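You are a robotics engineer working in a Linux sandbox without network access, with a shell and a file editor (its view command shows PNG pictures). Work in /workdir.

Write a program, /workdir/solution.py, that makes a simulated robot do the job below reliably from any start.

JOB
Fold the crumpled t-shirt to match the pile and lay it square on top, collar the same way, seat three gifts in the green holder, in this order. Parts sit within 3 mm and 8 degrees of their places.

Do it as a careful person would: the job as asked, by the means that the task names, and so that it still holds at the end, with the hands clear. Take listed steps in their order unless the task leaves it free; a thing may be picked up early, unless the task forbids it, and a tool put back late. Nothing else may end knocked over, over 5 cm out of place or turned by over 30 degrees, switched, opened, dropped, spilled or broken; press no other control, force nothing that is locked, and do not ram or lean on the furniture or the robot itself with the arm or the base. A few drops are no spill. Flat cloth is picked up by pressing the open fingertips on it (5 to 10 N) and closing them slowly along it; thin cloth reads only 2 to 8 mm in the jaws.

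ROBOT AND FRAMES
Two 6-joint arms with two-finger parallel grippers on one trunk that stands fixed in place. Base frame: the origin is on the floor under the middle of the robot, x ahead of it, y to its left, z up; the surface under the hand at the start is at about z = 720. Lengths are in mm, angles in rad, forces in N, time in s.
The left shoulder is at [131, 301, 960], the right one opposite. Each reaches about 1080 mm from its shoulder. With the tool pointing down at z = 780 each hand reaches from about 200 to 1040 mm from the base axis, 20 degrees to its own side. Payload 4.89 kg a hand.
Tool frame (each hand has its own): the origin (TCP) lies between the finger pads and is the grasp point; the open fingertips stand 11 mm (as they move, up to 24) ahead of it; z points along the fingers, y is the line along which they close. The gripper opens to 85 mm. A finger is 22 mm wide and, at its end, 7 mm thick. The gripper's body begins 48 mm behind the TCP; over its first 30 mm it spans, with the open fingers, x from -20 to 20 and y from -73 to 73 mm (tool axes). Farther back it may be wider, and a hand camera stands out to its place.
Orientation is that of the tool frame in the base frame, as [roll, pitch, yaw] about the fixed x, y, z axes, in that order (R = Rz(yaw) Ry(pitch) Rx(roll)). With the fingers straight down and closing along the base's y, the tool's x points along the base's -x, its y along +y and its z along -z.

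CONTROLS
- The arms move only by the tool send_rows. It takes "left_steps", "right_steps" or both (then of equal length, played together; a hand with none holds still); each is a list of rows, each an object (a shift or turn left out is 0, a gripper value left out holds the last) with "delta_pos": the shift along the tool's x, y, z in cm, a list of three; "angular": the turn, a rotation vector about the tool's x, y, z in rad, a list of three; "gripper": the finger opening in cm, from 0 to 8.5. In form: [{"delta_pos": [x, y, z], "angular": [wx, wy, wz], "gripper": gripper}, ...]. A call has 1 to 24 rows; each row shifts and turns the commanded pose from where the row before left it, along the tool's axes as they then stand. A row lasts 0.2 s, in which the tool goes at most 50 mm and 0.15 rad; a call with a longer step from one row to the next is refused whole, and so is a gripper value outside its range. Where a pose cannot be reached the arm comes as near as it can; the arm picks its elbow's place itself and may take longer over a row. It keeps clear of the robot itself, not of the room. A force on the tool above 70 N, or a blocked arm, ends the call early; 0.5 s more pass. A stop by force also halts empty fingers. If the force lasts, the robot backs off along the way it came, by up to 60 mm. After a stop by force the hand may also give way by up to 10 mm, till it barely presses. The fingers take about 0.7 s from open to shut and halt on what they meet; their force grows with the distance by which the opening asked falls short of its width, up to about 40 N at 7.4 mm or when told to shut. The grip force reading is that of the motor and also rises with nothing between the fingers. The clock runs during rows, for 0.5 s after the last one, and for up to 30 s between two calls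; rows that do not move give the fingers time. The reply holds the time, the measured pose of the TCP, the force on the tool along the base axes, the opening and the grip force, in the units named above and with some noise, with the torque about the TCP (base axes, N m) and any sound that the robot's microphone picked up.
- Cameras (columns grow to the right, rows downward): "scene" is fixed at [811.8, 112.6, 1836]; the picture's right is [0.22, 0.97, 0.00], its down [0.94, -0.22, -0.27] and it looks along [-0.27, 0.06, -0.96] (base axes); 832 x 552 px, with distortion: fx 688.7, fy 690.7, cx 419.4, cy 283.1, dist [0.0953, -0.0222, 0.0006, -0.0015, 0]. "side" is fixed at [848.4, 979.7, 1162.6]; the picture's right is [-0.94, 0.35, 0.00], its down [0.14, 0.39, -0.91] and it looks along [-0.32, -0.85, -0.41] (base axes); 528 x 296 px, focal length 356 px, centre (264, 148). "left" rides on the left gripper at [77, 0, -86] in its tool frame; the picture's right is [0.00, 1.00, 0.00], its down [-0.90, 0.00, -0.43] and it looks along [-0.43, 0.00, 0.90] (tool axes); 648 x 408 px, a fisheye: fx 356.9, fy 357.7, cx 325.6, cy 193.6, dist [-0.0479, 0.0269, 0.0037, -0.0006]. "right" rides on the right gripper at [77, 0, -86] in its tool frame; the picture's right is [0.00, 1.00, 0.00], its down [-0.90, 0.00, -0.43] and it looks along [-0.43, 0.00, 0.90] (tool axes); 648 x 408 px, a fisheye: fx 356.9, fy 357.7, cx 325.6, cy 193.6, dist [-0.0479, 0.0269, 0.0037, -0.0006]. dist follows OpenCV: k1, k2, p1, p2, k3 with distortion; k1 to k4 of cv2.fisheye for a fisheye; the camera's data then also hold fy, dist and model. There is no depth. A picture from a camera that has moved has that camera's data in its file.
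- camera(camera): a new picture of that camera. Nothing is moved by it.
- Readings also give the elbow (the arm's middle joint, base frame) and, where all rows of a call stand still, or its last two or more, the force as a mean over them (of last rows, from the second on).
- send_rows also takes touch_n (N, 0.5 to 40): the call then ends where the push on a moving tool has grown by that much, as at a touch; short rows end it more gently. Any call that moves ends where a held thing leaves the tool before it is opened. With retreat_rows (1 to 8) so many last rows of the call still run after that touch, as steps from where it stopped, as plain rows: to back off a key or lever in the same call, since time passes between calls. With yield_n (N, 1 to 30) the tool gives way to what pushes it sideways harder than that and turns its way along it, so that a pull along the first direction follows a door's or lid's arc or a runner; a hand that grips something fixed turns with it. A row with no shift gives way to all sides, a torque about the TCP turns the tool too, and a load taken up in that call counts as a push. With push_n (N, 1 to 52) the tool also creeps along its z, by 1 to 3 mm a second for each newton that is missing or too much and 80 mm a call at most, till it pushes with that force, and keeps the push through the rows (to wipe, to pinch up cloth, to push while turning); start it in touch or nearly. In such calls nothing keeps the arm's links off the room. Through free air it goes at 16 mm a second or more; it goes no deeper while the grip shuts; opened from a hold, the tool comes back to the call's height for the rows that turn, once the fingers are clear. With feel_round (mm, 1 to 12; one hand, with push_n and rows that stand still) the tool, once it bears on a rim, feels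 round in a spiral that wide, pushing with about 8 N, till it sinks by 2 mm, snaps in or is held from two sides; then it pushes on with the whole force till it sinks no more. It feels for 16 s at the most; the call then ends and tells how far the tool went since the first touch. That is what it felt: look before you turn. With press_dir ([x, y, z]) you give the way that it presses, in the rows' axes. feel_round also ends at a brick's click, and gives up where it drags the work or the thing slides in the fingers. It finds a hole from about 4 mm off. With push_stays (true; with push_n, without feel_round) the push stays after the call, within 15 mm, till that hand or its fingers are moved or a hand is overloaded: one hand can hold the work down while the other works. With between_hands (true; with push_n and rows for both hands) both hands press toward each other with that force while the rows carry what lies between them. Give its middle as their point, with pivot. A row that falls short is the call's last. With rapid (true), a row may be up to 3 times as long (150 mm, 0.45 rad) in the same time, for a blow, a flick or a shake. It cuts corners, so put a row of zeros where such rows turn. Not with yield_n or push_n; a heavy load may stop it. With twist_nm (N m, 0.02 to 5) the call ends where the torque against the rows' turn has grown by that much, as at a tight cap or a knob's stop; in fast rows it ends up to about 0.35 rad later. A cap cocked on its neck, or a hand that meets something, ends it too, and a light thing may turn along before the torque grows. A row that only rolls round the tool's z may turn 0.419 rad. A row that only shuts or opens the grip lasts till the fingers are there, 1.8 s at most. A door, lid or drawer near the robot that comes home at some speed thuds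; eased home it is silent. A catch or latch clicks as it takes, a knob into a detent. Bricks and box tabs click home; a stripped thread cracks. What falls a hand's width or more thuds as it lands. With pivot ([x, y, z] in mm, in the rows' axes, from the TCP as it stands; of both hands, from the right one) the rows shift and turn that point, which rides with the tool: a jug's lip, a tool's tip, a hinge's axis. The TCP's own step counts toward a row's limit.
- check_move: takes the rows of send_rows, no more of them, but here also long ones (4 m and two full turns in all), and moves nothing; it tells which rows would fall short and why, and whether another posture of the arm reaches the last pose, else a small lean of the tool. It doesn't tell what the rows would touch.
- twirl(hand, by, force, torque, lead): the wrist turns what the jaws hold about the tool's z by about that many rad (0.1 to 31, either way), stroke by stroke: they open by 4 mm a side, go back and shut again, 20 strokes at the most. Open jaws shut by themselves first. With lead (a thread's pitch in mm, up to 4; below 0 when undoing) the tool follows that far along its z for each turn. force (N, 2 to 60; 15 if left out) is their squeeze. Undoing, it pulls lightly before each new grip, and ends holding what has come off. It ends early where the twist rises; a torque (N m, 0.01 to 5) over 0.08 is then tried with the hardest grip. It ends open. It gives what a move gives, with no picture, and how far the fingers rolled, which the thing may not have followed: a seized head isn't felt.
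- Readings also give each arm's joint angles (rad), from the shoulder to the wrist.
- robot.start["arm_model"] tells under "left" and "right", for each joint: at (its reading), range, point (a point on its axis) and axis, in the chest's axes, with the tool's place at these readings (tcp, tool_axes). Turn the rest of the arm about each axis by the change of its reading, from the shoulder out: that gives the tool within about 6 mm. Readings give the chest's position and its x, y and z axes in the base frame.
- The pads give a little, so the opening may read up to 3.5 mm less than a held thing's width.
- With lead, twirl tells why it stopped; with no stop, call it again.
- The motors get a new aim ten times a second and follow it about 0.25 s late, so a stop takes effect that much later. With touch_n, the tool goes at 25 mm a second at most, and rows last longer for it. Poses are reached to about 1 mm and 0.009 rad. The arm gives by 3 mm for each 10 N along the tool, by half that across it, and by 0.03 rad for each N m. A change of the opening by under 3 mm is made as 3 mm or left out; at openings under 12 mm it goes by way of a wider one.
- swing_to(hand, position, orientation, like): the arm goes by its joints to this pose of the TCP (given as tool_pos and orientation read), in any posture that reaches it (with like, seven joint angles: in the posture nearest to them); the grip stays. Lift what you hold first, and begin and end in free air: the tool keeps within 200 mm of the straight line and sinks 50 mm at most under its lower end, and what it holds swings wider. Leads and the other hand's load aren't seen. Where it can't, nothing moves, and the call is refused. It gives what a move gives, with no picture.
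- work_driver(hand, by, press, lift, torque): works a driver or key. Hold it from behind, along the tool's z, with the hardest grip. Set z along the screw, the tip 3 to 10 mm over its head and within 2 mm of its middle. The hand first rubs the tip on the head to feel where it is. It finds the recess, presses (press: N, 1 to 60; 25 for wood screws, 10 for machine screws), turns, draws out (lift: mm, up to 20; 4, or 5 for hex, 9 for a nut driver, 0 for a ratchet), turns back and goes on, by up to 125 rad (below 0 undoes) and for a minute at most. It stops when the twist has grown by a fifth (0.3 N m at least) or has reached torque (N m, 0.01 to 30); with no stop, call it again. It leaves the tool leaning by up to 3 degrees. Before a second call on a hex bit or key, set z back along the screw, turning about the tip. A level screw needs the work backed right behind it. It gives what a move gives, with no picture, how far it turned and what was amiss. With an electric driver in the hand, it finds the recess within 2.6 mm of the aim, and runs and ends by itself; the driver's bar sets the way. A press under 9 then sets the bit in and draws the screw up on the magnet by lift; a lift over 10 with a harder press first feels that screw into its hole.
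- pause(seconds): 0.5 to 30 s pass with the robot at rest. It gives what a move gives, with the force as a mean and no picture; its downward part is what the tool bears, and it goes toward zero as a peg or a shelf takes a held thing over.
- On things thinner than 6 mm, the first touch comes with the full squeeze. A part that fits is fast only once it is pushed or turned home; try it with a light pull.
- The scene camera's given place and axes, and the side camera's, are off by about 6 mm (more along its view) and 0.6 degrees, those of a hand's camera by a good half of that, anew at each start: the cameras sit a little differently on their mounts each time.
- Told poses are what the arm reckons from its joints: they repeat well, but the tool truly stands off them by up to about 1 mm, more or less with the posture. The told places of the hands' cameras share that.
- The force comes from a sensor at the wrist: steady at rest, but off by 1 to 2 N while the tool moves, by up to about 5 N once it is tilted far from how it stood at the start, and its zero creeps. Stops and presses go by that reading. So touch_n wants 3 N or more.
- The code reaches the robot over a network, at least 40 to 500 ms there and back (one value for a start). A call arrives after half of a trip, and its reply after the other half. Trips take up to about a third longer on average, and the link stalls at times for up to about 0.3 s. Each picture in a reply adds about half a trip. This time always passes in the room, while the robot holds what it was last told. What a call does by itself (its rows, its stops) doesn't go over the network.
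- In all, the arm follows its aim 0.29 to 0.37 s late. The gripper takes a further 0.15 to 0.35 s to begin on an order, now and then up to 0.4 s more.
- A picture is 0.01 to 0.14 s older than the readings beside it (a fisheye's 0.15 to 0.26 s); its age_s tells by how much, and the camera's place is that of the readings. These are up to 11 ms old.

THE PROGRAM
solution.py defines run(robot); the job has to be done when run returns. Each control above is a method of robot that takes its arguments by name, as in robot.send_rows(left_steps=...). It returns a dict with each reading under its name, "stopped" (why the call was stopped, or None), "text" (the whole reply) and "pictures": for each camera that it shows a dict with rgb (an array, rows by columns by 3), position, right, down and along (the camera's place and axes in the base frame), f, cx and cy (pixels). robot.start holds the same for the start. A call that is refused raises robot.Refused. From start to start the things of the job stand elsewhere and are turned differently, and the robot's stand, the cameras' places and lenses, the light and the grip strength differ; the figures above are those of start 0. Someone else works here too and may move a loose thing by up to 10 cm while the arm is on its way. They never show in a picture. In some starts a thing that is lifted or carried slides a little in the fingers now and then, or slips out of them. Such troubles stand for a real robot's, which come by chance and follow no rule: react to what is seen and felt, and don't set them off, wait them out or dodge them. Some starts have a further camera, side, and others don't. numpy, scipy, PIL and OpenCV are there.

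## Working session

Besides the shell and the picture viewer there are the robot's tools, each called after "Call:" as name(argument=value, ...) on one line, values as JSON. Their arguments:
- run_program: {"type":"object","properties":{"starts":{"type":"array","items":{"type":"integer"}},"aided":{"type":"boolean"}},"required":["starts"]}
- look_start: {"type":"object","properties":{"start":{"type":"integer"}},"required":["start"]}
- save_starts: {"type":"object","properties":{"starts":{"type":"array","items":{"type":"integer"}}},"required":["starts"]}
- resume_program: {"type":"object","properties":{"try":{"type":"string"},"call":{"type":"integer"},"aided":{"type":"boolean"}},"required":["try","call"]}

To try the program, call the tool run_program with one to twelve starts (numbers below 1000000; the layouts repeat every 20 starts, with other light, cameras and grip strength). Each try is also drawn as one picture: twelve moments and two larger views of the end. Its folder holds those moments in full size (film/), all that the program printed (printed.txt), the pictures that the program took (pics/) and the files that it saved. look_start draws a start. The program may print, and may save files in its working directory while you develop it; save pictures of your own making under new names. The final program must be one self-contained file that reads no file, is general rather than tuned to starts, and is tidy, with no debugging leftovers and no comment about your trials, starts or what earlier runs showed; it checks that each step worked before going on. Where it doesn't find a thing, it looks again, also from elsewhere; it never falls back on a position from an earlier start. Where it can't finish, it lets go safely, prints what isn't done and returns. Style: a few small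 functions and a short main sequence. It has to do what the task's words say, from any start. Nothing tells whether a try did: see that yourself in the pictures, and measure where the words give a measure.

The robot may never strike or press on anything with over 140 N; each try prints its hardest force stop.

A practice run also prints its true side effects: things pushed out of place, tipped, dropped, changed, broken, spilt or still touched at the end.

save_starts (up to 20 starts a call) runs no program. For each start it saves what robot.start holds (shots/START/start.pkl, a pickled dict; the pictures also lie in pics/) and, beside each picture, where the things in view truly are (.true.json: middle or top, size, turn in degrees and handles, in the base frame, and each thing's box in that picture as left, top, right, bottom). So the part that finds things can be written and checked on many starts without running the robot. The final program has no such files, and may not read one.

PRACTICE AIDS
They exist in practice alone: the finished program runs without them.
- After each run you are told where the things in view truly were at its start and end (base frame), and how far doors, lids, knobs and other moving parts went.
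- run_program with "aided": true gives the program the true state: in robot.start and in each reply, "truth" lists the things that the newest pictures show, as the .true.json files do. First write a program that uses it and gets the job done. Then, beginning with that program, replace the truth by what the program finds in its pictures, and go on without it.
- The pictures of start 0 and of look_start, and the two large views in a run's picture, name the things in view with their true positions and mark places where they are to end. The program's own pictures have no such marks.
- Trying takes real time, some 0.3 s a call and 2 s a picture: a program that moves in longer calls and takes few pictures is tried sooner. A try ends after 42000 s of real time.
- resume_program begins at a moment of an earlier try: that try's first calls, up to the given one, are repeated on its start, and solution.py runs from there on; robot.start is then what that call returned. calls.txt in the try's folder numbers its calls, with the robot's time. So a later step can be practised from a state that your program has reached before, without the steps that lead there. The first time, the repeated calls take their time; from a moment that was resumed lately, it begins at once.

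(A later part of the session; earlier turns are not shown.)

Call:
run_program(starts=[120,121,123,126,131,134,137,122,139,127,133,138], aided=true)

```text
start 120: the program ran to its end; ended at 696 s after 369 calls; force stops 1, the hardest at 84 N; side effects: none; picture: runs/011_start120/film.png
truly, at the start (base frame, mm): yellow t-shirt middle [757.0, 106.0, 742.0], its own corners (two of the hem, then the upper outer ends) [[706.0, 83.0, 723.0], [761.0, 112.0, 722.0], [790.0, 44.0, 721.0], [713.0, 221.0, 721.0]], the middle of its top edge [802.0, 141.0, 722.0], 22% lying open; toothbrush case middle [598.0, 380.0, 739.0], turned 86.0 degrees; toothpaste middle [723.0, 502.0, 742.0], turned 99.0 degrees; sticker roll middle [590.0, -320.0, 738.0], turned 52.0 degrees; gift board middle [740.0, 472.0, 724.0], turned -90.0 degrees; gift holder middle [820.0, 472.0, 735.0], turned -90.0 degrees; t-shirt board middle [771.0, -233.0, 724.0], turned -90.0 degrees; folded yellow t-shirt middle [819.0, -236.0, 759.0], turned -89.0 degrees; folded yellow t-shirt middle [817.0, -233.0, 738.0], turned -91.0 degrees
truly, at the end (base frame, mm): yellow t-shirt middle [810.0, -241.0, 782.0], its own corners (two of the hem, then the upper outer ends) [[898.0, -199.0, 778.0], [891.0, -346.0, 782.0], [859.0, -283.0, 782.0], [864.0, -194.0, 787.0]], the middle of its top edge [921.0, -235.0, 771.0], 28% lying open; toothbrush case middle [682.0, 184.0, 731.0], turned 90.0 degrees; toothpaste middle [738.0, 302.0, 734.0], turned 90.0 degrees; sticker roll middle [590.0, -320.0, 738.0], turned 52.0 degrees; gift board middle [740.0, 472.0, 724.0], turned -90.0 degrees; gift holder middle [820.0, 472.0, 735.0], turned -90.0 degrees
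the toothbrush case is not in its pocket
the toothpaste is not in its pocket
the sticker roll is not in its pocket

start 121: the program ran to its end; ended at 576 s after 260 calls; force stops 0; side effects: none; picture: runs/011_start121/film.png
truly, at the start (base frame, mm): yellow t-shirt middle [657.0, -95.0, 742.0], its own corners (two of the hem, then the upper outer ends) [[606.0, -118.0, 723.0], [661.0, -89.0, 722.0], [689.0, -156.0, 721.0], [613.0, 21.0, 721.0]], the middle of its top edge [702.0, -59.0, 722.0], 22% lying open; toothbrush case middle [494.0, 244.0, 739.0], turned -91.0 degrees; toothpaste middle [588.0, 321.0, 742.0], turned 13.0 degrees; sticker roll middle [489.0, -342.0, 741.0], turned -156.0 degrees; gift board middle [640.0, 272.0, 724.0], turned -90.0 degrees; gift holder middle [720.0, 272.0, 735.0], turned -90.0 degrees; folded yellow t-shirt middle [694.0, -423.0, 759.0], turned -85.0 degrees; folded yellow t-shirt middle [694.0, -416.0, 738.0], turned -87.0 degrees; t-shirt board middle [646.0, -423.0, 724.0], turned -86.0 degrees
truly, at the end (base frame, mm): yellow t-shirt middle [686.0, -426.0, 784.0], its own corners (two of the hem, then the upper outer ends) [[761.0, -382.0, 778.0], [754.0, -481.0, 779.0], [754.0, -443.0, 774.0], [738.0, -378.0, 788.0]], the middle of its top edge [799.0, -411.0, 771.0], 29% lying open; toothbrush case middle [747.0, 271.0, 744.0], turned -90.0 degrees; toothpaste middle [690.0, 304.0, 747.0], turned -90.0 degrees; sticker roll middle [688.0, 211.0, 746.0], turned 13.0 degrees; folded yellow t-shirt middle [694.0, -423.0, 759.0], turned -85.0 degrees; t-shirt board middle [646.0, -423.0, 724.0], turned -86.0 degrees; folded yellow t-shirt middle [694.0, -416.0, 738.0], turned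 -87.0 degrees
truly, parts that move: sliding glass door slides from 0 (shut) to 1150 (open) mm: 1150 at the start, 1150 to 1150 on the way, 1150 at the end

start 123: the program ran to its end; ended at 632 s after 320 calls; force stops 0; side effects: none; picture: runs/011_start123/film.png
truly, at the start (base frame, mm): yellow t-shirt middle [707.0, 5.0, 742.0], its own corners (two of the hem, then the upper outer ends) [[656.0, -18.0, 723.0], [711.0, 11.0, 722.0], [740.0, -56.0, 721.0], [663.0, 121.0, 721.0]], the middle of its top edge [753.0, 41.0, 722.0], 22% lying open; toothbrush case middle [520.0, 326.0, 736.0], turned -110.0 degrees; toothpaste middle [645.0, 372.0, 742.0], turned -90.0 degrees; sticker roll middle [602.0, -353.0, 741.0], turned 119.0 degrees; gift board middle [690.0, 372.0, 724.0], turned -90.0 degrees; gift holder middle [770.0, 372.0, 735.0], turned -90.0 degrees; t-shirt board middle [765.0, -290.0, 724.0], turned -89.0 degrees; folded yellow t-shirt middle [813.0, -292.0, 759.0], turned -88.0 degrees; folded yellow t-shirt middle [811.0, -288.0, 738.0], turned -91.0 degrees
truly, at the end (base frame, mm): yellow t-shirt middle [700.0, 85.0, 738.0], its own corners (two of the hem, then the upper outer ends) [[634.0, 72.0, 731.0], [829.0, -17.0, 728.0], [858.0, -19.0, 721.0], [638.0, 176.0, 721.0]], the middle of its top edge [707.0, 34.0, 722.0], 31% lying open; toothbrush case middle [796.0, 372.0, 744.0], turned -90.0 degrees; toothpaste middle [565.0, -10.0, 734.0], turned -90.0 degrees; sticker roll middle [545.0, 84.0, 733.0], turned -151.0 degrees; gift board middle [690.0, 372.0, 724.0], turned -90.0 degrees
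the shirt could not be opened out
the toothpaste is not in its pocket
the sticker roll is not in its pocket

start 126: the program ran to its end; ended at 626 s after 327 calls; force stops 0; side effects: none; picture: runs/011_start126/film.png
truly, at the start (base frame, mm): yellow t-shirt middle [757.0, 5.0, 742.0], its own corners (two of the hem, then the upper outer ends) [[706.0, -18.0, 723.0], [761.0, 11.0, 722.0], [790.0, -56.0, 721.0], [713.0, 121.0, 721.0]], the middle of its top edge [803.0, 41.0, 722.0], 22% lying open; toothbrush case middle [606.0, 458.0, 739.0], turned -177.0 degrees; toothpaste middle [695.0, 372.0, 742.0], turned -90.0 degrees; sticker roll middle [670.0, -379.0, 741.0], turned 75.0 degrees; gift board middle [740.0, 372.0, 724.0], turned -90.0 degrees
truly, at the end (base frame, mm): yellow t-shirt middle [748.0, 83.0, 729.0], its own corners (two of the hem, then the upper outer ends) [[967.0, 112.0, 735.0], [963.0, 75.0, 741.0], [618.0, 84.0, 750.0], [607.0, 89.0, 735.0]], the middle of its top edge [557.0, 80.0, 722.0], 45% lying open; toothbrush case middle [858.0, 375.0, 744.0], turned 94.0 degrees; toothpaste middle [703.0, -69.0, 734.0], turned -90.0 degrees; sticker roll middle [646.0, 201.0, 733.0], turned 75.0 degrees; gift board middle [749.0, 368.0, 724.0], turned -86.0 degrees
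the fingers did not catch the cloth
the toothpaste is not in its pocket
the sticker roll is not in its pocket

start 131: the program ran to its end; ended at 663 s after 314 calls; force stops 0; side effects: none; picture: runs/011_start131/film.png
truly, at the start (base frame, mm): yellow t-shirt middle [757.0, -95.0, 742.0], its own corners (two of the hem, then the upper outer ends) [[706.0, -118.0, 723.0], [761.0, -89.0, 722.0], [789.0, -156.0, 721.0], [713.0, 21.0, 721.0]], the middle of its top edge [802.0, -59.0, 722.0], 22% lying open; toothbrush case middle [562.0, 295.0, 732.0], turned -93.0 degrees; toothpaste middle [695.0, 272.0, 742.0], turned -90.0 degrees; sticker roll middle [553.0, -352.0, 737.0], turned 41.0 degrees; gift board middle [740.0, 272.0, 724.0], turned -90.0 degrees; gift holder middle [820.0, 272.0, 735.0], turned -90.0 degrees
truly, at the end (base frame, mm): yellow t-shirt middle [835.0, -104.0, 730.0], its own corners (two of the hem, then the upper outer ends) [[973.0, 70.0, 722.0], [987.0, -240.0, 722.0], [921.0, -278.0, 724.0], [611.0, 10.0, 729.0]], the middle of its top edge [792.0, -175.0, 724.0], 60% lying open; toothbrush case middle [757.0, -254.0, 731.0], turned -89.0 degrees; toothpaste middle [623.0, 101.0, 734.0], turned -90.0 degrees; sticker roll middle [553.0, -352.0, 737.0], turned 41.0 degrees; folded yellow t-shirt middle [788.0, -445.0, 759.0], turned -89.0 degrees; t-shirt board middle [740.0, -442.0, 724.0], turned -90.0 degrees; folded yellow t-shirt middle [786.0, -442.0, 738.0], turned -91.0 degrees
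the shirt could not be opened out
the toothbrush case is not in its pocket
the toothpaste is not in its pocket
the sticker roll is not in its pocket

start 134: the program ran to its end; ended at 591 s after 405 calls; force stops 0; side effects: none; picture: runs/011_start134/film.png
truly, at the start (base frame, mm): yellow t-shirt middle [707.0, 105.0, 742.0], its own corners (two of the hem, then the upper outer ends) [[656.0, 82.0, 723.0], [711.0, 111.0, 722.0], [740.0, 44.0, 721.0], [663.0, 221.0, 721.0]], the middle of its top edge [753.0, 141.0, 722.0], 22% lying open; toothbrush case middle [541.0, 488.0, 739.0], turned 134.0 degrees; toothpaste middle [645.0, 472.0, 742.0], turned -90.0 degrees; sticker roll middle [596.0, -223.0, 741.0], turned 21.0 degrees; gift board middle [690.0, 472.0, 724.0], turned -90.0 degrees; t-shirt board middle [759.0, -152.0, 724.0], turned -92.0 degrees; gift holder middle [770.0, 472.0, 735.0], turned -90.0 degrees
truly, at the end (base frame, mm): yellow t-shirt middle [695.0, 170.0, 724.0], its own corners (two of the hem, then the upper outer ends) [[925.0, 316.0, 722.0], [925.0, 16.0, 723.0], [565.0, -39.0, 730.0], [576.0, 396.0, 733.0]], the middle of its top edge [500.0, 172.0, 722.0], 95% lying open; toothbrush case middle [943.0, -258.0, 735.0], turned 63.0 degrees; toothpaste middle [645.0, 471.0, 742.0], turned -90.0 degrees; sticker roll middle [588.0, -222.0, 742.0], turned 21.0 degrees; gift board middle [690.0, 471.0, 724.0], turned -90.0 degrees; gift holder middle [770.0, 471.0, 735.0], turned -90.0 degrees
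truly, parts that move: sliding glass door slides from 0 (shut) to 1150 (open) mm: 1150 at the start, 1150 to 1150 on the way, 1150 at the end
the fingers did not catch the cloth
a motion was stopped: fell short
the toothpaste is not in its pocket
the sticker roll is not in its pocket

start 137: the program ran to its end; ended at 643 s after 333 calls; force stops 0; side effects: none; picture: runs/011_start137/film.png
truly, at the start (base frame, mm): yellow t-shirt middle [657.0, -95.0, 742.0], its own corners (two of the hem, then the upper outer ends) [[606.0, -118.0, 723.0], [661.0, -89.0, 722.0], [689.0, -156.0, 721.0], [613.0, 21.0, 721.0]], the middle of its top edge [702.0, -59.0, 722.0], 22% lying open; toothbrush case middle [530.0, 272.0, 739.0], turned -90.0 degrees; toothpaste middle [595.0, 272.0, 742.0], turned -90.0 degrees; sticker roll middle [563.0, -315.0, 737.0], turned -159.0 degrees; gift board middle [640.0, 272.0, 724.0], turned -90.0 degrees; gift holder middle [720.0, 272.0, 735.0], turned -90.0 degrees
truly, at the end (base frame, mm): yellow t-shirt middle [648.0, -28.0, 739.0], its own corners (two of the hem, then the upper outer ends) [[646.0, -78.0, 758.0], [774.0, -75.0, 722.0], [750.0, -191.0, 728.0], [532.0, 71.0, 721.0]], the middle of its top edge [654.0, -98.0, 746.0], 29% lying open; toothbrush case middle [747.0, 272.0, 744.0], turned -90.0 degrees; toothpaste middle [703.0, 94.0, 734.0], turned -89.0 degrees; sticker roll middle [546.0, -40.0, 733.0], turned 16.0 degrees
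truly, parts that move: sliding glass door slides from 0 (shut) to 1150 (open) mm: 1150 at the start, 1150 to 1150 on the way, 1150 at the end
the shirt could not be opened out
the toothpaste is not in its pocket
the sticker roll is not in its pocket

start 122: the program ran to its end; ended at 659 s after 354 calls; force stops 0; side effects: none; picture: runs/011_start122/film.png
truly, at the start (base frame, mm): yellow t-shirt middle [707.0, -45.0, 742.0], its own corners (two of the hem, then the upper outer ends) [[656.0, -68.0, 723.0], [711.0, -39.0, 722.0], [740.0, -106.0, 721.0], [663.0, 71.0, 721.0]], the middle of its top edge [752.0, -9.0, 722.0], 22% lying open; toothbrush case middle [580.0, 322.0, 739.0], turned -90.0 degrees; toothpaste middle [513.0, 248.0, 734.0], turned -99.0 degrees; sticker roll middle [540.0, -294.0, 741.0], turned -86.0 degrees; gift board middle [690.0, 322.0, 724.0], turned -90.0 degrees; gift holder middle [770.0, 322.0, 735.0], turned -90.0 degrees; folded yellow t-shirt middle [765.0, -328.0, 759.0], turned -77.0 degrees; t-shirt board middle [718.0, -334.0, 724.0], turned -78.0 degrees; folded yellow t-shirt middle [764.0, -318.0, 738.0], turned -80.0 degrees
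truly, at the end (base frame, mm): yellow t-shirt middle [708.0, -9.0, 727.0], its own corners (two of the hem, then the upper outer ends) [[926.0, 26.0, 739.0], [923.0, -41.0, 734.0], [598.0, -167.0, 721.0], [571.0, 28.0, 735.0]], the middle of its top edge [511.0, 10.0, 724.0], 62% lying open; toothbrush case middle [610.0, 280.0, 744.0], turned -89.0 degrees; toothpaste middle [707.0, 282.0, 742.0], turned -90.0 degrees; sticker roll middle [655.0, 140.0, 733.0], turned -175.0 degrees; gift holder middle [581.0, 281.0, 735.0], turned -89.0 degrees; gift board middle [693.0, 315.0, 724.0], turned -86.0 degrees; t-shirt board middle [718.0, -334.0, 724.0], turned -78.0 degrees
the cloth slipped out of the fingers
the toothpaste is not in its pocket
the sticker roll is not in its pocket

start 139: the program ran to its end; ended at 408 s after 227 calls; force stops 0; side effects: none; picture: runs/011_start139/film.png
truly, at the start (base frame, mm): yellow t-shirt middle [757.0, -95.0, 742.0], its own corners (two of the hem, then the upper outer ends) [[706.0, -118.0, 723.0], [761.0, -89.0, 722.0], [789.0, -156.0, 721.0], [713.0, 21.0, 721.0]], the middle of its top edge [802.0, -59.0, 722.0], 22% lying open; toothbrush case middle [596.0, 292.0, 739.0], turned -47.0 degrees; toothpaste middle [695.0, 272.0, 742.0], turned -90.0 degrees; sticker roll middle [642.0, -380.0, 741.0], turned 49.0 degrees; gift board middle [740.0, 272.0, 724.0], turned -90.0 degrees; gift holder middle [820.0, 272.0, 735.0], turned -90.0 degrees
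truly, at the end (base frame, mm): yellow t-shirt middle [724.0, 34.0, 740.0], its own corners (two of the hem, then the upper outer ends) [[747.0, 107.0, 721.0], [725.0, 32.0, 722.0], [850.0, -23.0, 721.0], [624.0, 105.0, 737.0]], the middle of its top edge [770.0, -34.0, 740.0], 25% lying open; toothbrush case middle [848.0, 271.0, 744.0], turned -90.0 degrees; toothpaste middle [790.0, 304.0, 747.0], turned -90.0 degrees; sticker roll middle [789.0, 211.0, 746.0], turned -45.0 degrees
the shirt could not be opened out

start 127: the program ran to its end; ended at 622 s after 276 calls; force stops 0; side effects: none; picture: runs/011_start127/film.png
truly, at the start (base frame, mm): yellow t-shirt middle [757.0, -45.0, 742.0], its own corners (two of the hem, then the upper outer ends) [[706.0, -68.0, 723.0], [761.0, -39.0, 722.0], [790.0, -106.0, 721.0], [713.0, 71.0, 721.0]], the middle of its top edge [802.0, -9.0, 722.0], 22% lying open; toothbrush case middle [603.0, 328.0, 739.0], turned 108.0 degrees; toothpaste middle [695.0, 322.0, 742.0], turned -90.0 degrees; sticker roll middle [635.0, -287.0, 741.0], turned -2.0 degrees; gift board middle [740.0, 322.0, 724.0], turned -90.0 degrees; gift holder middle [820.0, 322.0, 735.0], turned -90.0 degrees; folded yellow t-shirt middle [854.0, -357.0, 759.0], turned -80.0 degrees; t-shirt board middle [806.0, -361.0, 724.0], turned -81.0 degrees; folded yellow t-shirt middle [854.0, -347.0, 738.0], turned -83.0 degrees
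truly, at the end (base frame, mm): yellow t-shirt middle [662.0, -2.0, 735.0], its own corners (two of the hem, then the upper outer ends) [[694.0, 12.0, 728.0], [672.0, -42.0, 721.0], [749.0, -169.0, 725.0], [662.0, 84.0, 721.0]], the middle of its top edge [718.0, -77.0, 743.0], 34% lying open; toothbrush case middle [855.0, 323.0, 744.0], turned 91.0 degrees; toothpaste middle [826.0, -11.0, 734.0], turned -90.0 degrees; sticker roll middle [635.0, -287.0, 741.0], turned -2.0 degrees; gift board middle [740.0, 322.0, 724.0], turned -90.0 degrees
the shirt could not be opened out
the toothpaste is not in its pocket
the sticker roll is not in its pocket

start 133: the program ran to its end; ended at 677 s after 378 calls; force stops 0; side effects: none; picture: runs/011_start133/film.png
truly, at the start (base frame, mm): yellow t-shirt middle [757.0, 5.0, 742.0], its own corners (two of the hem, then the upper outer ends) [[706.0, -18.0, 723.0], [761.0, 11.0, 722.0], [790.0, -56.0, 721.0], [713.0, 121.0, 721.0]], the middle of its top edge [803.0, 41.0, 722.0], 22% lying open; toothbrush case middle [583.0, 347.0, 738.0], turned -116.0 degrees; toothpaste middle [708.0, 392.0, 742.0], turned -70.0 degrees; sticker roll middle [633.0, -420.0, 741.0], turned 32.0 degrees; gift board middle [740.0, 372.0, 724.0], turned -90.0 degrees; gift holder middle [820.0, 372.0, 735.0], turned -90.0 degrees; folded yellow t-shirt middle [801.0, -281.0, 759.0], turned -70.0 degrees; t-shirt board middle [754.0, -294.0, 724.0], turned -71.0 degrees; folded yellow t-shirt middle [798.0, -277.0, 738.0], turned -72.0 degrees
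truly, at the end (base frame, mm): yellow t-shirt middle [756.0, 66.0, 728.0], its own corners (two of the hem, then the upper outer ends) [[972.0, 78.0, 741.0], [977.0, 64.0, 740.0], [620.0, 29.0, 744.0], [641.0, 93.0, 738.0]], the middle of its top edge [563.0, 71.0, 722.0], 45% lying open; toothbrush case middle [868.0, 166.0, 736.0], turned -90.0 degrees; toothpaste middle [694.0, 337.0, 742.0], turned -90.0 degrees; sticker roll middle [633.0, -420.0, 741.0], turned 32.0 degrees; gift board middle [738.0, 368.0, 724.0], turned -89.0 degrees
the fingers did not catch the cloth
the toothbrush case is not in its pocket
the toothpaste is not in its pocket
the sticker roll is not in its pocket

start 138: the program ran to its end; ended at 548 s after 302 calls; force stops 0; side effects: none; picture: runs/011_start138/film.png
truly, at the start (base frame, mm): yellow t-shirt middle [757.0, 56.0, 742.0], its own corners (two of the hem, then the upper outer ends) [[706.0, 33.0, 723.0], [761.0, 62.0, 722.0], [790.0, -6.0, 721.0], [713.0, 171.0, 721.0]], the middle of its top edge [802.0, 91.0, 722.0], 22% lying open; toothbrush case middle [574.0, 349.0, 736.0], turned -102.0 degrees; toothpaste middle [695.0, 422.0, 742.0], turned -90.0 degrees; sticker roll middle [621.0, -224.0, 741.0], turned 163.0 degrees; folded yellow t-shirt middle [827.0, -283.0, 759.0], turned -83.0 degrees; t-shirt board middle [779.0, -285.0, 724.0], turned -85.0 degrees; folded yellow t-shirt middle [827.0, -276.0, 738.0], turned -86.0 degrees; gift board middle [740.0, 422.0, 724.0], turned -90.0 degrees; gift holder middle [820.0, 422.0, 735.0], turned -90.0 degrees
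truly, at the end (base frame, mm): yellow t-shirt middle [818.0, -282.0, 782.0], its own corners (two of the hem, then the upper outer ends) [[891.0, -215.0, 786.0], [904.0, -335.0, 779.0], [873.0, -319.0, 779.0], [864.0, -232.0, 786.0]], the middle of its top edge [928.0, -266.0, 771.0], 29% lying open; toothbrush case middle [851.0, 422.0, 744.0], turned -90.0 degrees; toothpaste middle [792.0, 455.0, 747.0], turned -90.0 degrees; sticker roll middle [791.0, 362.0, 746.0], turned 164.0 degrees; gift board middle [740.0, 422.0, 724.0], turned -90.0 degrees
truly, parts that move: sliding glass door slides from 0 (shut) to 1150 (open) mm: 1150 at the start, 1150 to 1150 on the way, 1150 at the end
```

```bash
cd /workdir; for s in 120 121 123 126 131 134 137 122 139 127 133 138; do echo "== $s"; grep -v '^#' runs/011_start$s/log.txt | grep -v '^gift' | cut -c1-130 | uniq -c | sed 's/^ *//' | tr '\n' ';' | cut -c1-1500; echo; done
```

```text
== 120
1 start 120 Fri Jan  1 11:20:31 2027;1 mid 124.1 front 536.0 pile [ 816. -236.    0.] 1.8 plan (0, 80, 42);1 FAILED: a motion was stopped: stopped in row 5 (left hand): the held thing left the tool; the commanded pose is now the measured o;1 variant 0;1 span 415.7;1 hem [845.5 114.    0. ] 18.0 319.7 over 37.0 fill 1.0;2 hem [911.  133.5   0. ] -0.4 307.0 over 9.3 fill 1.0;1 hem [981.5 123.5   0. ] 0.6 291.0 over 3.2 fill 1.0;1 body [760.5 124.3   0. ] -0.2 442.1 291.0 fill 1.0 logo 0;1 hem [981.5 123.5   0. ] 0.6 291.0 over 3.2 fill 1.0;1 body [760.5 124.3   0. ] -0.2 442.1 291.0 fill 1.0 logo 0;1 over {'left': -4, 'right': -6};1 packet [664.8 124.1   0. ] -1.1 214.0 185.3 0.9;1 far 112.6 tilt 0.0 hang 188.1 half 69.5;1 FAILED: a motion was stopped: stopped in row 11 (left hand): the held thing left the tool; the commanded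 pose is now the measured ;1 FAILED: the toothbrush case is not in its pocket;1 FAILED: the toothpaste is not in its pocket;1 FAILED: the sticker roll is not in its pocket;1 end Fri Jan  1 12:22:24 2027;

== 121
1 start 121 Fri Jan  1 11:19:47 2027;1 mid -65.8 front 436.0 pile [ 691.3 -421.5    0. ] 5.4 plan (1, 80, 42);1 variant 1;1 span 394.0;1 hem [ 683. -131.    0.] 3.6 320.6 over 49.0 fill 1.0;2 hem [820.5 -57.    0. ] -1.3 304.1 over 6.5 fill 1.0;1 hem [881. -68.   0.] -0.8 294.0 over 2.9 fill 1.0;1 body [658.3 -62.    0. ] -1.5 445.6 294.0 fill 1.0 logo 0;1 hem [881. -68.   0.] -0.8 294.0 over 2.9 fill 1.0;1 body [658.3 -62.    0. ] -1.5 445.6 294.0 fill 1.0 logo 0;1 over {'left': -4, 'right': -2};1 packet [562.  -59.5   0. ] 0.0 216.0 183.0 0.9;1 far 114.0 tilt 0.0 hang 191.0 half 69.4;1 FAILED: a motion was stopped: stopped in row 9 (left hand): the held thing left the tool; the commanded pose is now the measured o;1 end Fri Jan  1 12:22:58 2027;

== 123
1 start 123 Fri Jan  1 11:19:54 2027;1 mid 48.0 front 487.0 pile [ 810.8 -290.6    0. ] 1.8 plan (2, 80, 36);1 variant 2;1 FAILED: a motion was stopped: stopped in row 6 (left hand): the held thing left the tool; the commanded pose is now the measured o;1 variant 3;1 span 314.3;1 FAILED: the shirt does not hang by a corner;1 variant 4;1 span 306.3;1 FAILED: the shirt does not hang by a corner;1 FAILED: the shirt could not be opened out;1 FAILED: the toothpaste is not in its pocket;1 FAILED: the sticker roll is not in its pocket;1 end Fri Jan  1 12:06:54 2027;

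== 126
1 start 126 Fri Jan  1 11:19:53 2027;1 mid 80.9 front 533.0 pile [ 844.4 -257.1    0. ] 18.4 plan (3, 72, 42);1 variant 3;1 span 401.0;1 hem [849.5  89.    0. ] 17.1 322.3 over 40.9 fill 1.0;2 hem [917.  73.   0.] -2.6 308.3 over 4.4 fill 1.0;1 hem [975.5  73.5   0. ] 0.2 301.0 over 2.0 fill 1.0;1 body [753.3  75.9   0. ] -0.6 444.3 301.0 fill 1.0 logo 0;1 hem [975.5  73.5   0. ] 0.2 301.0 over 2.0 fill 1.0;1 body [753.3  75.9   0. ] -0.6 444.3 301.0 fill 1.0 logo 0;1 over {'left': -3, 'right': -14};1 FAILED: the fingers did not catch the cloth;1 FAILED: a motion was stopped: stopped in row 5 (right hand): the held thing left the tool; the commanded pose is now the measured ;1 FAILED: the toothpaste is not in its pocket;1 FAILED: the sticker roll is not in its pocket;1 end Fri Jan  1 12:12:23 2027;

== 131
1 start 131 Fri Jan  1 11:20:34 2027;1 mid -78.6 front 535.0 pile [ 785.4 -445.5    0. ] 1.2 plan (4, 80, 42);1 variant 4;1 span 327.1;1 FAILED: the shirt does not hang by a corner;1 variant 5;1 span 288.6;1 FAILED: the shirt does not hang by a corner;1 variant 0;1 span 356.0;3 hem [ 747. -141.    0.] -29.3 302.7 over 18.5 fill 1.0;1 hem [984.5 -78.5   0. ] 0.6 299.0 over 7.3 fill 1.0;1 body [800.4 -48.4   0. ] -9.3 367.6 299.0 fill 0.7 logo 0;1 hem [984.5 -78.5   0. ] 0.6 299.0 over 7.3 fill 1.0;1 hem [980. -86.   0.] 1.9 308.2 over 9.3 fill 1.0;1 body [795.1 -55.    0. ] -9.5 367.7 308.2 fill 0.8 logo 0;1 FAILED: the shirt could not be opened out;1 FAILED: the toothbrush case is not in its pocket;1 FAILED: the toothpaste is not in its pocket;1 FAILED: the sticker roll is not in its pocket;1 end Fri Jan  1 12:26:11 2027;

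== 134
1 start 134 Fri Jan  1 11:20:35 2027;1 mid 162.8 front 485.0 pile [ 804.  -157.5    0. ] 0.0 plan (5, 72, 36);1 variant 5;1 span 396.1;3 hem [830.  106.5   0. ] -10.3 312.1 over 6.0 fill 1.0;1 hem [926.5 167.    0. ] -0.6 300.0 over 2.9 fill 1.0;1 body [703. 170.   0.] -0.8 447.0 300.0 fill 1.0 logo 0;1 hem [926.5 167.    0. ] -0.6 300.0 over 2.9 fill 1.0;1 body [703. 170.   0.] -0.8 447.0 300.0 fill 1.0 logo 0;1 FAILED: the fingers did not catch the cloth;4 FAILED: a motion was stopped: fell short;7 FAILED: the toothpaste was not found;1 FAILED: the toothpaste is not in its pocket;1 FAILED: the sticker roll is not in its pocket;1 end Fri Jan  1 11:57:26 2027;

== 137
1 start 137 Fri Jan  1 11:19:54 2027;1 mid -84.3 front 430.0 pile [ 754.8 -453.7    0. ] -2.1 plan (1, 72, 42);1 variant 1;1 span 295.8;1 FAILED: the shirt does not hang by a corner;1 variant 2;1 FAILED: the fingers did not catch the cloth;1 variant 3;1 span 301.2;1 FAILED: the shirt does not hang by a corner;1 FAILED: the shirt could not be opened out;1 FAILED: the toothpaste is not in its pocket;1 FAILED: the sticker roll is not in its pocket;1 end Fri Jan  1 12:07:54 2027;

== 122
1 start 122 Fri Jan  1 11:20:33 2027;1 mid 15.6 front 485.0 pile [ 762.9 -326.3    0. ] 12.7 plan (3, 80, 50);1 FAILED: a motion was stopped: fell short;1 variant 3;1 span 394.7;1 hem [789.5  11.5   0. ] 14.3 320.9 over 37.5 fill 1.0;2 hem [869.5  12.5   0. ] -1.8 291.1 over 2.9 fill 1.0;1 hem [927.   9.   0.] -0.4 294.0 over 1.1 fill 1.0;1 body [705.4  12.9   0. ] -1.0 443.3 294.0 fill 1.0 logo 0;1 hem [927.   9.   0.] -0.4 294.0 over 1.1 fill 1.0;1 body [705.4  12.9   0. ] -1.0 443.3 294.0 fill 1.0 logo 0;1 FAILED: the cloth slipped out of the fingers;1 FAILED: the toothpaste is not in its pocket;1 FAILED: the sticker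 roll is not in its pocket;1 end Fri Jan  1 12:11:16 2027;

== 139
1 start 139 Fri Jan  1 11:19:54 2027;1 mid -25.9 front 533.0 pile [ 851.5 -355.5    0. ] 11.9 plan (5, 72, 42);1 variant 5;1 span 283.9;1 FAILED: the shirt does not hang by a corner;1 variant 0;1 FAILED: the fingers did not catch the cloth;1 variant 1;1 span 294.0;1 FAILED: the shirt does not hang by a corner;1 FAILED: the shirt could not be opened out;1 end Fri Jan  1 12:13:25 2027;

== 127
1 start 127 Fri Jan  1 11:20:35 2027;1 mid -0.2 front 537.0 pile [ 852.2 -356.4    0. ] 10.1 plan (2, 80, 42);1 variant 2;1 span 324.2;1 FAILED: the shirt does not hang by a corner;1 variant 3;1 span 300.4;1 FAILED: the shirt does not hang by a corner;1 variant 4;1 span 297.1;1 FAILED: the shirt does not hang by a corner;1 FAILED: the shirt could not be opened out;1 FAILED: a motion was stopped: stopped in row 5 (left hand): the held thing left the tool; the commanded pose is now the measured o;1 FAILED: a motion was stopped: stopped in row 13 (left hand): the held thing left the tool; the commanded pose is now the measured ;1 FAILED: the toothpaste is not in its pocket;1 FAILED: the sticker roll is not in its pocket;1 end Fri Jan  1 12:22:03 2027;

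== 133
1 start 133 Fri Jan  1 11:19:51 2027;1 mid 72.7 front 533.0 pile [ 797.7 -280.9    0. ] 20.3 plan (4, 72, 50);1 FAILED: a motion was stopped: stopped in row 5 (left hand): the held thing left the tool; the commanded pose is now the measured o;1 variant 4;1 span 330.2;1 FAILED: the shirt does not hang by a corner;1 variant 5;1 span 358.8;3 hem [858.5  55.    0. ] -5.3 315.3 over 10.4 fill 1.0;1 hem [975.   65.5   0. ] 0.0 305.0 over 5.0 fill 1.0;1 body [754.   66.2   0. ] -0.2 442.0 305.0 fill 1.0 logo 0;1 hem [975.   65.5   0. ] 0.0 305.0 over 5.0 fill 1.0;1 body [754.   66.2   0. ] -0.2 442.0 305.0 fill 1.0 logo 0;1 over {'left': -4, 'right': -10};1 FAILED: the fingers did not catch the cloth;5 FAILED: a motion was stopped: fell short;1 FAILED: the toothbrush case is not in its pocket;1 FAILED: a motion was stopped: stopped in row 6 (left hand): the held thing left the tool; the commanded pose is now the measured o;1 FAILED: the toothpaste is not in its pocket;1 FAILED: the sticker roll is not in its pocket;1 end Fri Jan  1 12:19:09 2027;

== 138
1 start 138 Fri Jan  1 11:20:34 2027;1 mid 79.0 front 535.0 pile [ 825.4 -282.5    0. ] 6.6 plan (0, 91, 42);1 variant 0;1 span 419.9;1 hem [817.  62.   0.] 19.6 310.0 over 38.5 fill 1.0;2 hem [919.   93.5   0. ] 2.2 309.2 over 6.6 fill 1.0;1 hem [979.5  80.    0. ] 0.6 292.0 over 4.2 fill 1.0;1 body [758.   79.8   0. ] 0.1 443.1 292.0 fill 1.0 logo 0;1 hem [979.5  80.    0. ] 0.6 292.0 over 4.2 fill 1.0;1 body [758.   79.8   0. ] 0.1 443.1 292.0 fill 1.0 logo 0;1 over {'left': 1, 'right': 4};1 packet [657.7  77.7   0. ] 1.8 218.5 189.5 0.9;1 far 115.5 tilt 0.0 hang 193.9 half 69.9;1 end Fri Jan  1 12:19:03 2027;
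```

```bash
cd /workdir; for s in 120 121 123 126 131 134 137 122 139 127 133 138; do echo "== $s"; grep -A9 -m1 '^variant' runs/011_start$s/log.txt | cut -c1-200 | sed 's/shirt_job.open_out.take_ends.//' | grep -v 'survey T' ; done | cut -c1-170
```

```text
== 120
variant 0
#59 pinch T111 c97.9  L[701 219 778] F[0 0 -0] w26.4 g0
#60 pinch T126 c100.3  L[702 217 748] F[0 -0 1] w26.4 g0
#61 pinch T177 c103.3  L[703 217 746] F[-0 -1 7] w2.0 g44
#62 carry T231 c106.5  L[795 -9 1323] F[1 3 -1] w2.0 g43
#63 carry T300 c109.7  L[656 310 1052] F[0 -0 -1] w2.0 g43
#65 survey CAM right
span 415.7
#66 pinch T425 c115.5  R[719 7 778] F[-1 -0 1] w32.5 g0
== 121
variant 1
#34 pinch T85 c61.5  L[605 8 779] F[0 -0 -0] w36.1 g0
#35 pinch T128 c64.1  L[606 9 748] F[-1 -0 1] w36.1 g0
#36 pinch T279 c71.9  L[606 8 748] F[-1 1 7] w4.0 g15
#37 carry T384 c75.3  L[695 -197 1321] F[-1 3 -2] w3.5 g15
#38 carry T475 c78.9  L[555 119 1052] F[0 -0 -0] w3.5 g15
#40 survey CAM right | 665 6 729 | 651 -52 722 | 700 -86 721 | 546 120 1028 | n 587 104 781 o0.24 top1039
span 394.0
#41 pinch T661 c85.4  R[646 -144 779] F[0 0 -0] w31.7 g0
== 123
variant 2
#47 pinch T112 c75.7  L[657 103 778] F[0 2 0] w31.6 g0
#48 pinch T155 c77.9  L[657 102 749] F[-0 1 6] w32.0 g1
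#49 pinch T384 c85.2  L[658 102 750] F[-1 -2 8] w2.4 g6
#50 carry T443 c87.2 stopped in row 6 (left hand): the held thing left the tool; the commanded pose is now the  L[682 49 1108] F[1 0 0] w0.8 g0
FAILED: a motion was stopped: stopped in row 6 (left hand): the held thing left the tool; the commanded pose is now the measured one
#51 shirt_job/open_out/drop_in_lane T460 c89.2  L[682 49 1108] F[0 1 -0] w29.6 g0 R[486 -479 1082] F[1 0 0] w30.4 g0
#52 shirt_job/open_out/drop_in_lane T461 c90.3  L[681 49 1138] F[0 -0 -1] w29.6 g0
#53 shirt_job/open_out/drop_in_lane T463 c91.8  L[633 158 1148] F[1 0 -1] w29.6 g0
#54 shirt_job/open_out/drop_in_lane T464 c92.8  R[486 -479 1111] F[0 -0 -0] w30.4 g0
== 126
variant 3
#40 pinch T78 c60.3  L[703 111 779] F[-0 0 1] w26.4 g0
#41 pinch T114 c62.5  L[704 113 747] F[1 0 2] w26.4 g0
#42 pinch T187 c65.7  L[705 113 747] F[-1 1 7] w2.9 g41
#43 carry T255 c69.6  L[793 -50 1322] F[-1 0 2] w2.4 g40
#44 carry T350 c73.6  L[651 266 1054] F[-0 0 0] w2.4 g40
#46 survey CAM right | 713 183 726 | 715 -10 722 | 793 89 721 | 645 271 1025 | n 633 249 787 o0.31 top1038
span 401.0
#47 pinch T492 c79.6  R[733 -6 779] F[-0 -0 0] w32.0 g0
== 131
variant 4
#34 pinch T79 c55.8  L[707 5 778] F[0 0 -0] w44.5 g0
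#35 pinch T121 c58.2  L[708 5 750] F[0 -0 4] w44.5 g1
#36 pinch T183 c60.9  L[714 -17 750] F[-1 -0 8] w4.7 g12
#37 carry T264 c64.2  L[792 -206 1319] F[0 0 -1] w4.3 g10
#38 carry T359 c67.6  L[657 108 1052] F[0 -1 -1] w4.3 g10
#40 survey CAM right | 603 98 855 | 680 23 729 | 783 2 721 | 665 116 1025 | n 654 122 762 o0.14 top1040
span 327.1
FAILED: the shirt does not hang by a corner
== 134
variant 5
#34 pinch T74 c48.3  L[659 204 778] F[-0 -0 0] w44.4 g0
#35 pinch T112 c50.4  L[659 205 749] F[0 0 2] w44.4 g0
#36 pinch T304 c57.9  L[659 206 749] F[0 1 7] w8.0 g5
#37 carry T398 c61.6  L[750 28 1321] F[0 1 -0] w2.8 g28
#38 carry T482 c65.6  L[604 347 1053] F[-0 -0 -0] w2.8 g28
#40 survey CAM right | 702 212 740 | 673 133 722 | 759 118 721 | 595 348 1028 | n 618 309 764 o0.25 top1036
span 396.1
#41 pinch T607 c71.2  R[762 115 779] F[0 -0 0] w32.4 g0
== 137
variant 1
#53 pinch T117 c86.9  L[603 9 779] F[-0 0 0] w35.6 g0
#54 pinch T147 c89.2  L[605 9 748] F[-0 0 1] w35.6 g0
#55 pinch T212 c92.4  L[605 9 747] F[-2 1 7] w3.6 g35
#56 carry T298 c95.9  L[688 -216 1321] F[1 1 0] w3.6 g35
#57 carry T398 c99.1  L[548 103 1055] F[-0 -0 -0] w3.2 g35
#59 survey CAM right | 611 26 868 | 642 125 722 | 573 27 722 | 539 103 1029 | n 553 63 795 o0.11 top1041
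span 295.8
FAILED: the shirt does not hang by a corner
== 122
variant 3
#62 pinch T116 c102.0  L[654 66 779] F[0 0 -0] w26.0 g0
#63 pinch T133 c104.2  L[655 64 748] F[0 0 0] w26.0 g0
#64 pinch T189 c107.4  L[655 64 746] F[-0 -0 7] w2.4 g35
#65 carry T255 c110.5  L[745 -118 1322] F[-2 -2 0] w2.4 g34
#66 carry T333 c113.7  L[604 203 1054] F[0 0 0] w2.4 g35
#68 survey CAM right | 679 120 737 | 638 -69 722 | 738 41 721 | 597 203 1027 | n 587 200 784 o0.3 top1038
span 394.7
#69 pinch T468 c119.1  R[671 -67 779] F[-0 0 -1] w31.6 g0
== 139
variant 5
#34 pinch T85 c47.8  L[711 3 779] F[-2 1 -1] w44.4 g0
#35 pinch T140 c50.0  L[710 5 749] F[-1 2 4] w44.4 g0
#36 pinch T220 c53.8  L[711 5 750] F[-1 1 6] w2.8 g48
#37 carry T299 c56.8  L[790 -156 1320] F[1 0 -1] w2.4 g45
#38 carry T400 c59.9  L[652 160 1053] F[-1 0 -1] w2.4 g45
#40 survey CAM right | 712 138 883 | 711 194 774 | 683 127 721 | 639 159 1021 | n 674 133 770 o0.1 top1042
span 283.9
FAILED: the shirt does not hang by a corner
== 127
variant 2
#34 pinch T85 c66.1  L[709 53 778] F[-0 -0 0] w31.5 g0
#35 pinch T126 c68.7  L[711 54 750] F[-0 0 6] w31.5 g0
#36 pinch T197 c72.0  L[711 54 751] F[0 0 8] w1.5 g39
#37 carry T291 c75.4  L[796 -130 1321] F[4 2 -0] w1.5 g38
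#38 carry T369 c78.9  L[656 186 1053] F[-0 -0 -0] w1.5 g39
#40 survey CAM right | 673 206 840 | 657 111 732 | 744 56 721 | 603 184 856 | n 714 182 753 o0.16 top1036
span 324.2
FAILED: the shirt does not hang by a corner
== 133
variant 4
#59 pinch T128 c93.3  L[707 106 778] F[0 0 -0] w44.4 g0
#60 pinch T165 c95.4  L[708 107 749] F[0 0 4] w44.7 g0
#61 pinch T222 c97.9  L[715 86 750] F[-1 0 9] w2.3 g49
#62 carry T274 c100.7  L[792 -59 1322] F[-2 2 -0] w2.3 g49
#63 carry T344 c103.8  L[652 260 1054] F[0 -1 -0] w2.3 g48
#65 survey CAM right | 607 227 855 | 682 218 727 | 787 139 723 | 656 266 1026 | n 663 314 767 o0.16 top1037
span 330.2
FAILED: the shirt does not hang by a corner
== 138
variant 0
#47 pinch T88 c74.9  L[704 165 779] F[0 0 0] w25.9 g0
#48 pinch T106 c77.1  L[706 166 748] F[0 0 2] w25.9 g0
#49 pinch T161 c79.8  L[706 165 746] F[-1 0 6] w2.1 g44
#50 carry T240 c82.9  L[790 -53 1324] F[0 -0 -1] w2.1 g44
#51 carry T350 c86.1  L[655 266 1053] F[0 -0 0] w2.1 g44
#53 survey CAM right | 715 177 734 | 694 -52 722 | 781 86 721 | 658 267 1028 | n 648 264 778 o0.32 top1036
span 419.9
#54 pinch T458 c91.8  R[724 -41 779] F[-0 0 1] w31.8 g0
```

```bash
cd /workdir; awk '/^gift/{f=1} f' runs/011_start120/log.txt | grep -v 'CAM' | grep -v 'overview\|find_pocket\|measure\|park' | cut -c1-190 | head -60
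```

```text
gift toothbrush case [963.2 456.2   0. ] 90.1 139.0 25.5 False 720.0 | pocket [848.9 472.    0. ] {'name': 'toothbrush case', 'centre': [971.0, 457.0, 731.0], 'size': [150.0, 24.0, 22.0], 'y
#154 seat/take T3343 c286.7  L[963 456 792] F[0 -0 -0] w38.0 g0
#155 seat/take T3345 c289.4  L[964 457 753] F[0 -1 -0] w38.0 g0
#156 seat/take T3346 c291.5  L[964 457 753] F[0 -0 0] w24.1 g30
#157 seat/tip_over T3352 c295.7  L[686 184 780] F[2 5 -4] w24.1 g30
#158 seat/tip_over T3354 c297.9  L[687 183 756] F[2 5 -3] w24.1 g30
#159 seat/tip_over/let_go T3355 c299.3  L[687 183 756] F[2 5 -3] w38.0 g0
#160 seat/tip_over/let_go T3356 c301.1  L[667 184 811] F[3 5 -4] w38.0 g0
gift toothbrush case [710.7 185.7   0. ] 93.9 140.8 22.4 False 720.0 | pocket [849. 472.   0.] {'name': 'toothbrush case', 'centre': [706.0, 183.0, 743.0], 'size': [150.0, 24.0, 22.0], 'yaw'
#169 seat/take T3371 c315.7  L[711 186 793] F[0 0 0] w37.7 g0
#170 seat/take T3373 c318.5  L[710 186 753] F[1 -0 -0] w37.7 g0
#171 seat/take T3374 c320.1  L[710 186 753] F[0 0 -0] w24.1 g30
#172 seat/tip_over T3379 c323.9  L[795 184 781] F[2 5 -4] w24.1 g30
#173 seat/tip_over T3381 c326.1  L[795 184 756] F[2 5 -4] w24.1 g30
#174 seat/tip_over/let_go T3382 c327.4  L[795 184 756] F[2 5 -3] w38.0 g0
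#175 seat/tip_over/let_go T3384 c329.2  L[775 184 812] F[2 5 -4] w38.0 g0
gift toothbrush case [817.8 183.8   0. ] 93.8 140.7 22.4 False 720.0 | pocket [849.1 472.2   0. ] {'name': 'toothbrush case', 'centre': [820.0, 184.0, 731.0], 'size': [150.0, 24.0, 22.0], 'y
#184 seat/take T3398 c344.0  L[818 184 792] F[0 -0 0] w38.0 g0
#185 seat/take T3400 c346.7  L[818 183 753] F[0 -0 -0] w38.0 g0
#186 seat/take T3402 c348.8  L[818 183 753] F[0 -0 -0] w24.1 g30
#187 seat/tip_over T3406 c352.6  L[687 186 782] F[2 5 -4] w24.1 g30
#188 seat/tip_over T3409 c355.0  L[687 184 756] F[2 5 -3] w24.1 g30
#189 seat/tip_over/let_go T3410 c356.4  L[687 184 756] F[2 5 -3] w38.0 g0
#190 seat/tip_over/let_go T3411 c358.1  L[667 183 810] F[2 5 -4] w38.0 g0
gift toothbrush case [713.6 182.1   0. ] 88.1 140.5 22.4 False 720.0 | pocket [848.8 472.    0. ] {'name': 'toothbrush case', 'centre': [715.0, 183.0, 731.0], 'size': [150.0, 24.0, 22.0], 'y
#201 seat/take T3427 c374.9  L[714 182 793] F[0 -0 -0] w38.0 g0
#202 seat/take T3429 c377.7  L[714 182 753] F[0 -0 -0] w38.0 g0
#203 seat/take T3430 c379.1  L[714 182 753] F[0 0 -0] w24.1 g31
#204 seat/tip_over T3435 c382.9  L[799 182 781] F[2 5 -3] w24.1 g30
#205 seat/tip_over T3437 c385.1  L[799 182 756] F[2 5 -3] w24.1 g31
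#206 seat/tip_over/let_go T3438 c386.5  L[799 182 756] F[2 5 -3] w38.0 g0
#207 seat/tip_over/let_go T3440 c388.3  L[779 181 811] F[2 5 -4] w38.0 g0
gift toothbrush case [828.9 183.4   0. ] 87.6 140.7 22.6 False 720.0 | pocket [849. 472.   0.] {'name': 'toothbrush case', 'centre': [817.0, 183.0, 743.0], 'size': [150.0, 24.0, 22.0], 'yaw'
#216 seat/take T3453 c403.0  L[829 183 793] F[-0 -0 0] w38.3 g0
#217 seat/take T3455 c405.7  L[829 183 752] F[0 -0 -0] w38.3 g0
#218 seat/take T3456 c407.1  L[829 183 753] F[0 -1 -0] w24.1 g30
#219 seat/tip_over T3459 c410.0 stopped in row 11 (left hand): the held thing left the tool; the commanded pose is now the L[686 184 822] F[2 5 -3] w13.9 g0 !! heard: thud
#220 seat/back_off T3460 c411.6  L[686 184 821] F[2 5 -3] w60.3 g0 R[536 -480 1080] F[-0 -0 0] w60.0 g0
gift toothbrush case [731.5 180.7   0. ] 88.2 139.9 22.2 False 720.0 | pocket [848.9 472.    0. ] {'name': 'toothbrush case', 'centre': [829.0, 183.0, 731.0], 'size': [150.0, 24.0, 22.0], 'y
#230 seat/take T3474 c428.6  L[731 180 794] F[-0 -0 -0] w38.3 g0
#231 seat/take T3476 c431.4  L[732 180 753] F[0 0 0] w38.3 g0
#232 seat/take T3478 c433.0  L[732 180 753] F[0 0 0] w24.1 g30
#233 seat/tip_over T3481 c436.8  L[617 269 780] F[2 5 -3] w24.1 g30
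#234 seat/tip_over T3483 c438.9  L[617 269 756] F[2 5 -3] w24.1 g30
#235 seat/tip_over/let_go T3484 c440.3  L[617 269 756] F[2 6 -3] w38.0 g0
#236 seat/tip_over/let_go T3485 c442.1  L[597 269 811] F[2 5 -4] w38.0 g0
gift toothbrush case [644.7 268.8   0. ] 89.9 141.2 21.4 False 720.0 | pocket [848.5 472.    0. ] {'name': 'toothbrush case', 'centre': [635.0, 268.0, 743.0], 'size': [150.0, 24.0, 22.0], 'y
#245 seat/take T3499 c457.0  L[645 269 793] F[0 -0 0] w38.0 g0
#246 seat/take T3500 c459.8  L[645 269 754] F[-0 -0 1] w38.0 g0
#247 seat/take T3502 c461.2  L[644 269 754] F[0 -1 1] w24.1 g35
#248 seat/tip_over T3505 c465.0  L[724 176 781] F[2 5 -3] w24.1 g35
#249 seat/tip_over T3507 c467.2  L[724 176 755] F[2 5 -4] w24.1 g34
#250 seat/tip_over/let_go T3508 c468.6  L[724 176 755] F[2 5 -3] w38.0 g0
#251 seat/tip_over/let_go T3510 c470.4  L[704 176 810] F[2 5 -4] w38.0 g0
gift toothbrush case [751.8 177.3   0. ] 88.9 140.8 22.1 False 720.0 | pocket [848.9 472.    0. ] {'name': 'toothbrush case', 'centre': [753.0, 176.0, 731.0], 'size': [150.0, 24.0, 22.0], 'y
#260 seat/take T3523 c485.0  L[752 177 793] F[0 -0 0] w38.3 g0
#261 seat/take T3525 c487.8  L[752 177 753] F[0 -0 -0] w38.3 g0
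#262 seat/take T3526 c489.2  L[751 177 753] F[0 -0 -0] w24.1 g30
#263 seat/tip_over T3530 c493.0  L[629 184 781] F[2 5 -4] w24.1 g30
#264 seat/tip_over T3532 c495.1  L[629 184 756] F[2 5 -3] w24.1 g30
```

```bash
cd /workdir; grep '^gift' runs/011_start120/log.txt | head -4 | cut -c1-520; echo; grep -B12 -A12 -m1 'FAILED' runs/011_start120/log.txt | cut -c1-230; cat dev/ld.py
```

```text
gift toothbrush case [963.2 456.2   0. ] 90.1 139.0 25.5 False 720.0 | pocket [848.9 472.    0. ] {'name': 'toothbrush case', 'centre': [971.0, 457.0, 731.0], 'size': [150.0, 24.0, 22.0], 'yaw': 90.0, 'tilt': 180, 'foot_top_z': [720.0, 742.0]}
gift toothbrush case [710.7 185.7   0. ] 93.9 140.8 22.4 False 720.0 | pocket [849. 472.   0.] {'name': 'toothbrush case', 'centre': [706.0, 183.0, 743.0], 'size': [150.0, 24.0, 22.0], 'yaw': 90.0, 'tilt': 127, 'foot_top_z': [727.0, 759.0]}
gift toothbrush case [817.8 183.8   0. ] 93.8 140.7 22.4 False 720.0 | pocket [849.1 472.2   0. ] {'name': 'toothbrush case', 'centre': [820.0, 184.0, 731.0], 'size': [150.0, 24.0, 22.0], 'yaw': 94.0, 'tilt': 180, 'foot_top_z': [720.0, 742.0]}
gift toothbrush case [713.6 182.1   0. ] 88.1 140.5 22.4 False 720.0 | pocket [848.8 472.    0. ] {'name': 'toothbrush case', 'centre': [715.0, 183.0, 731.0], 'size': [150.0, 24.0, 22.0], 'yaw': 88.0, 'tilt': 180, 'foot_top_z': [720.0, 742.0]}

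#26 calibrate T46 c36.8  R[785 -233 1130] F[-1 -0 0] w85.3 g0
#27 calibrate CAM right | 706 83 723 | 761 112 722 | 790 44 721 | 713 221 721 | n 802 141 722 o0.22 top785
#28 measure_pile/from_above T49 c40.1  R[812 -179 1080] F[-0 -0 1] w85.3 g0
#29 measure_pile/from_above CAM right | 706 83 723 | 761 112 722 | 790 44 721 | 713 221 721 | n 802 141 722 o0.22 top785
mid 124.1 front 536.0 pile [ 816. -236.    0.] 1.8 plan (0, 80, 42)
#30 clear_lane/find_gift/park T54 c43.5  R[535 -480 1080] F[-0 0 0] w85.3 g0
#31 clear_lane/find_gift/measure/from_above T56 c45.9  L[655 375 884] F[-0 -2 0] w85.3 g0
#32 clear_lane/find_gift/measure/from_above CAM left | 706 83 723 | 761 112 722 | 790 44 721 | 713 221 721 | n 802 141 722 o0.22 top785
#33 clear_lane/take T61 c49.4  L[596 379 793] F[1 -0 0] w40.0 g0
#34 clear_lane/take T63 c51.8  L[597 378 761] F[0 0 -0] w40.0 g0
#35 clear_lane/take T65 c53.4  L[597 378 761] F[0 -0 0] w24.1 g21
#36 clear_lane/set_down/lower T67 c55.1 stopped in row 5 (left hand): the held thing left the tool; the commanded pose is now the  L[720 399 799] F[-0 0 -0] w18.8 g0
FAILED: a motion was stopped: stopped in row 5 (left hand): the held thing left the tool; the commanded pose is now the measured one
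#37 clear_lane/back_off T68 c57.4  L[719 399 799] F[-0 0 -0] w60.0 g0 R[535 -480 1080] F[-0 -0 0] w60.3 g0
#38 clear_lane/back_off/park T70 c60.0  L[536 480 1080] F[1 0 -1] w60.0 g0 R[536 -480 1080] F[0 -0 0] w60.3 g0
#39 clear_lane/overview T72 c62.4  L[711 436 1294] F[0 -0 -1] w85.3 g0 R[710 -436 1293] F[-0 -1 0] w85.3 g0
#40 clear_lane/overview CAM left
#41 clear_lane/overview CAM right
#42 clear_lane/find_gift/park T77 c65.7  R[536 -480 1080] F[0 -1 1] w85.3 g0
#43 clear_lane/find_gift/measure/from_above T79 c68.5  L[613 382 884] F[-1 -1 0] w85.3 g0
#44 clear_lane/find_gift/measure/from_above CAM left
#45 clear_lane/take T84 c72.0  L[554 382 793] F[0 0 1] w38.0 g0
#46 clear_lane/take T85 c74.5  L[554 383 761] F[0 -0 0] w38.0 g0
#47 clear_lane/take T87 c76.1  L[554 383 761] F[0 0 -0] w24.1 g34
#48 clear_lane/set_down/lower T92 c79.9  L[970 455 770] F[0 0 -0] w24.1 g34
import sys; sys.path.insert(0,'/workdir/dev')
from util import *
import util
def mods(*names,G=None):
    for n in names: exec(compile(open(f'/workdir/src/{n}.py').read(),f'/workdir/src/{n}.py','exec'),G)
def cam_of(d,cal=True):
    h=d['cam']; s=d['state']
    c=develop(d['pic'],vec(*s[h+'_tool_pos']),Rotation.from_euler('xyz',s[h+'_orientation']).as_matrix())
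    return corrected(c,d['error']) if cal and 'error' in d else c
```

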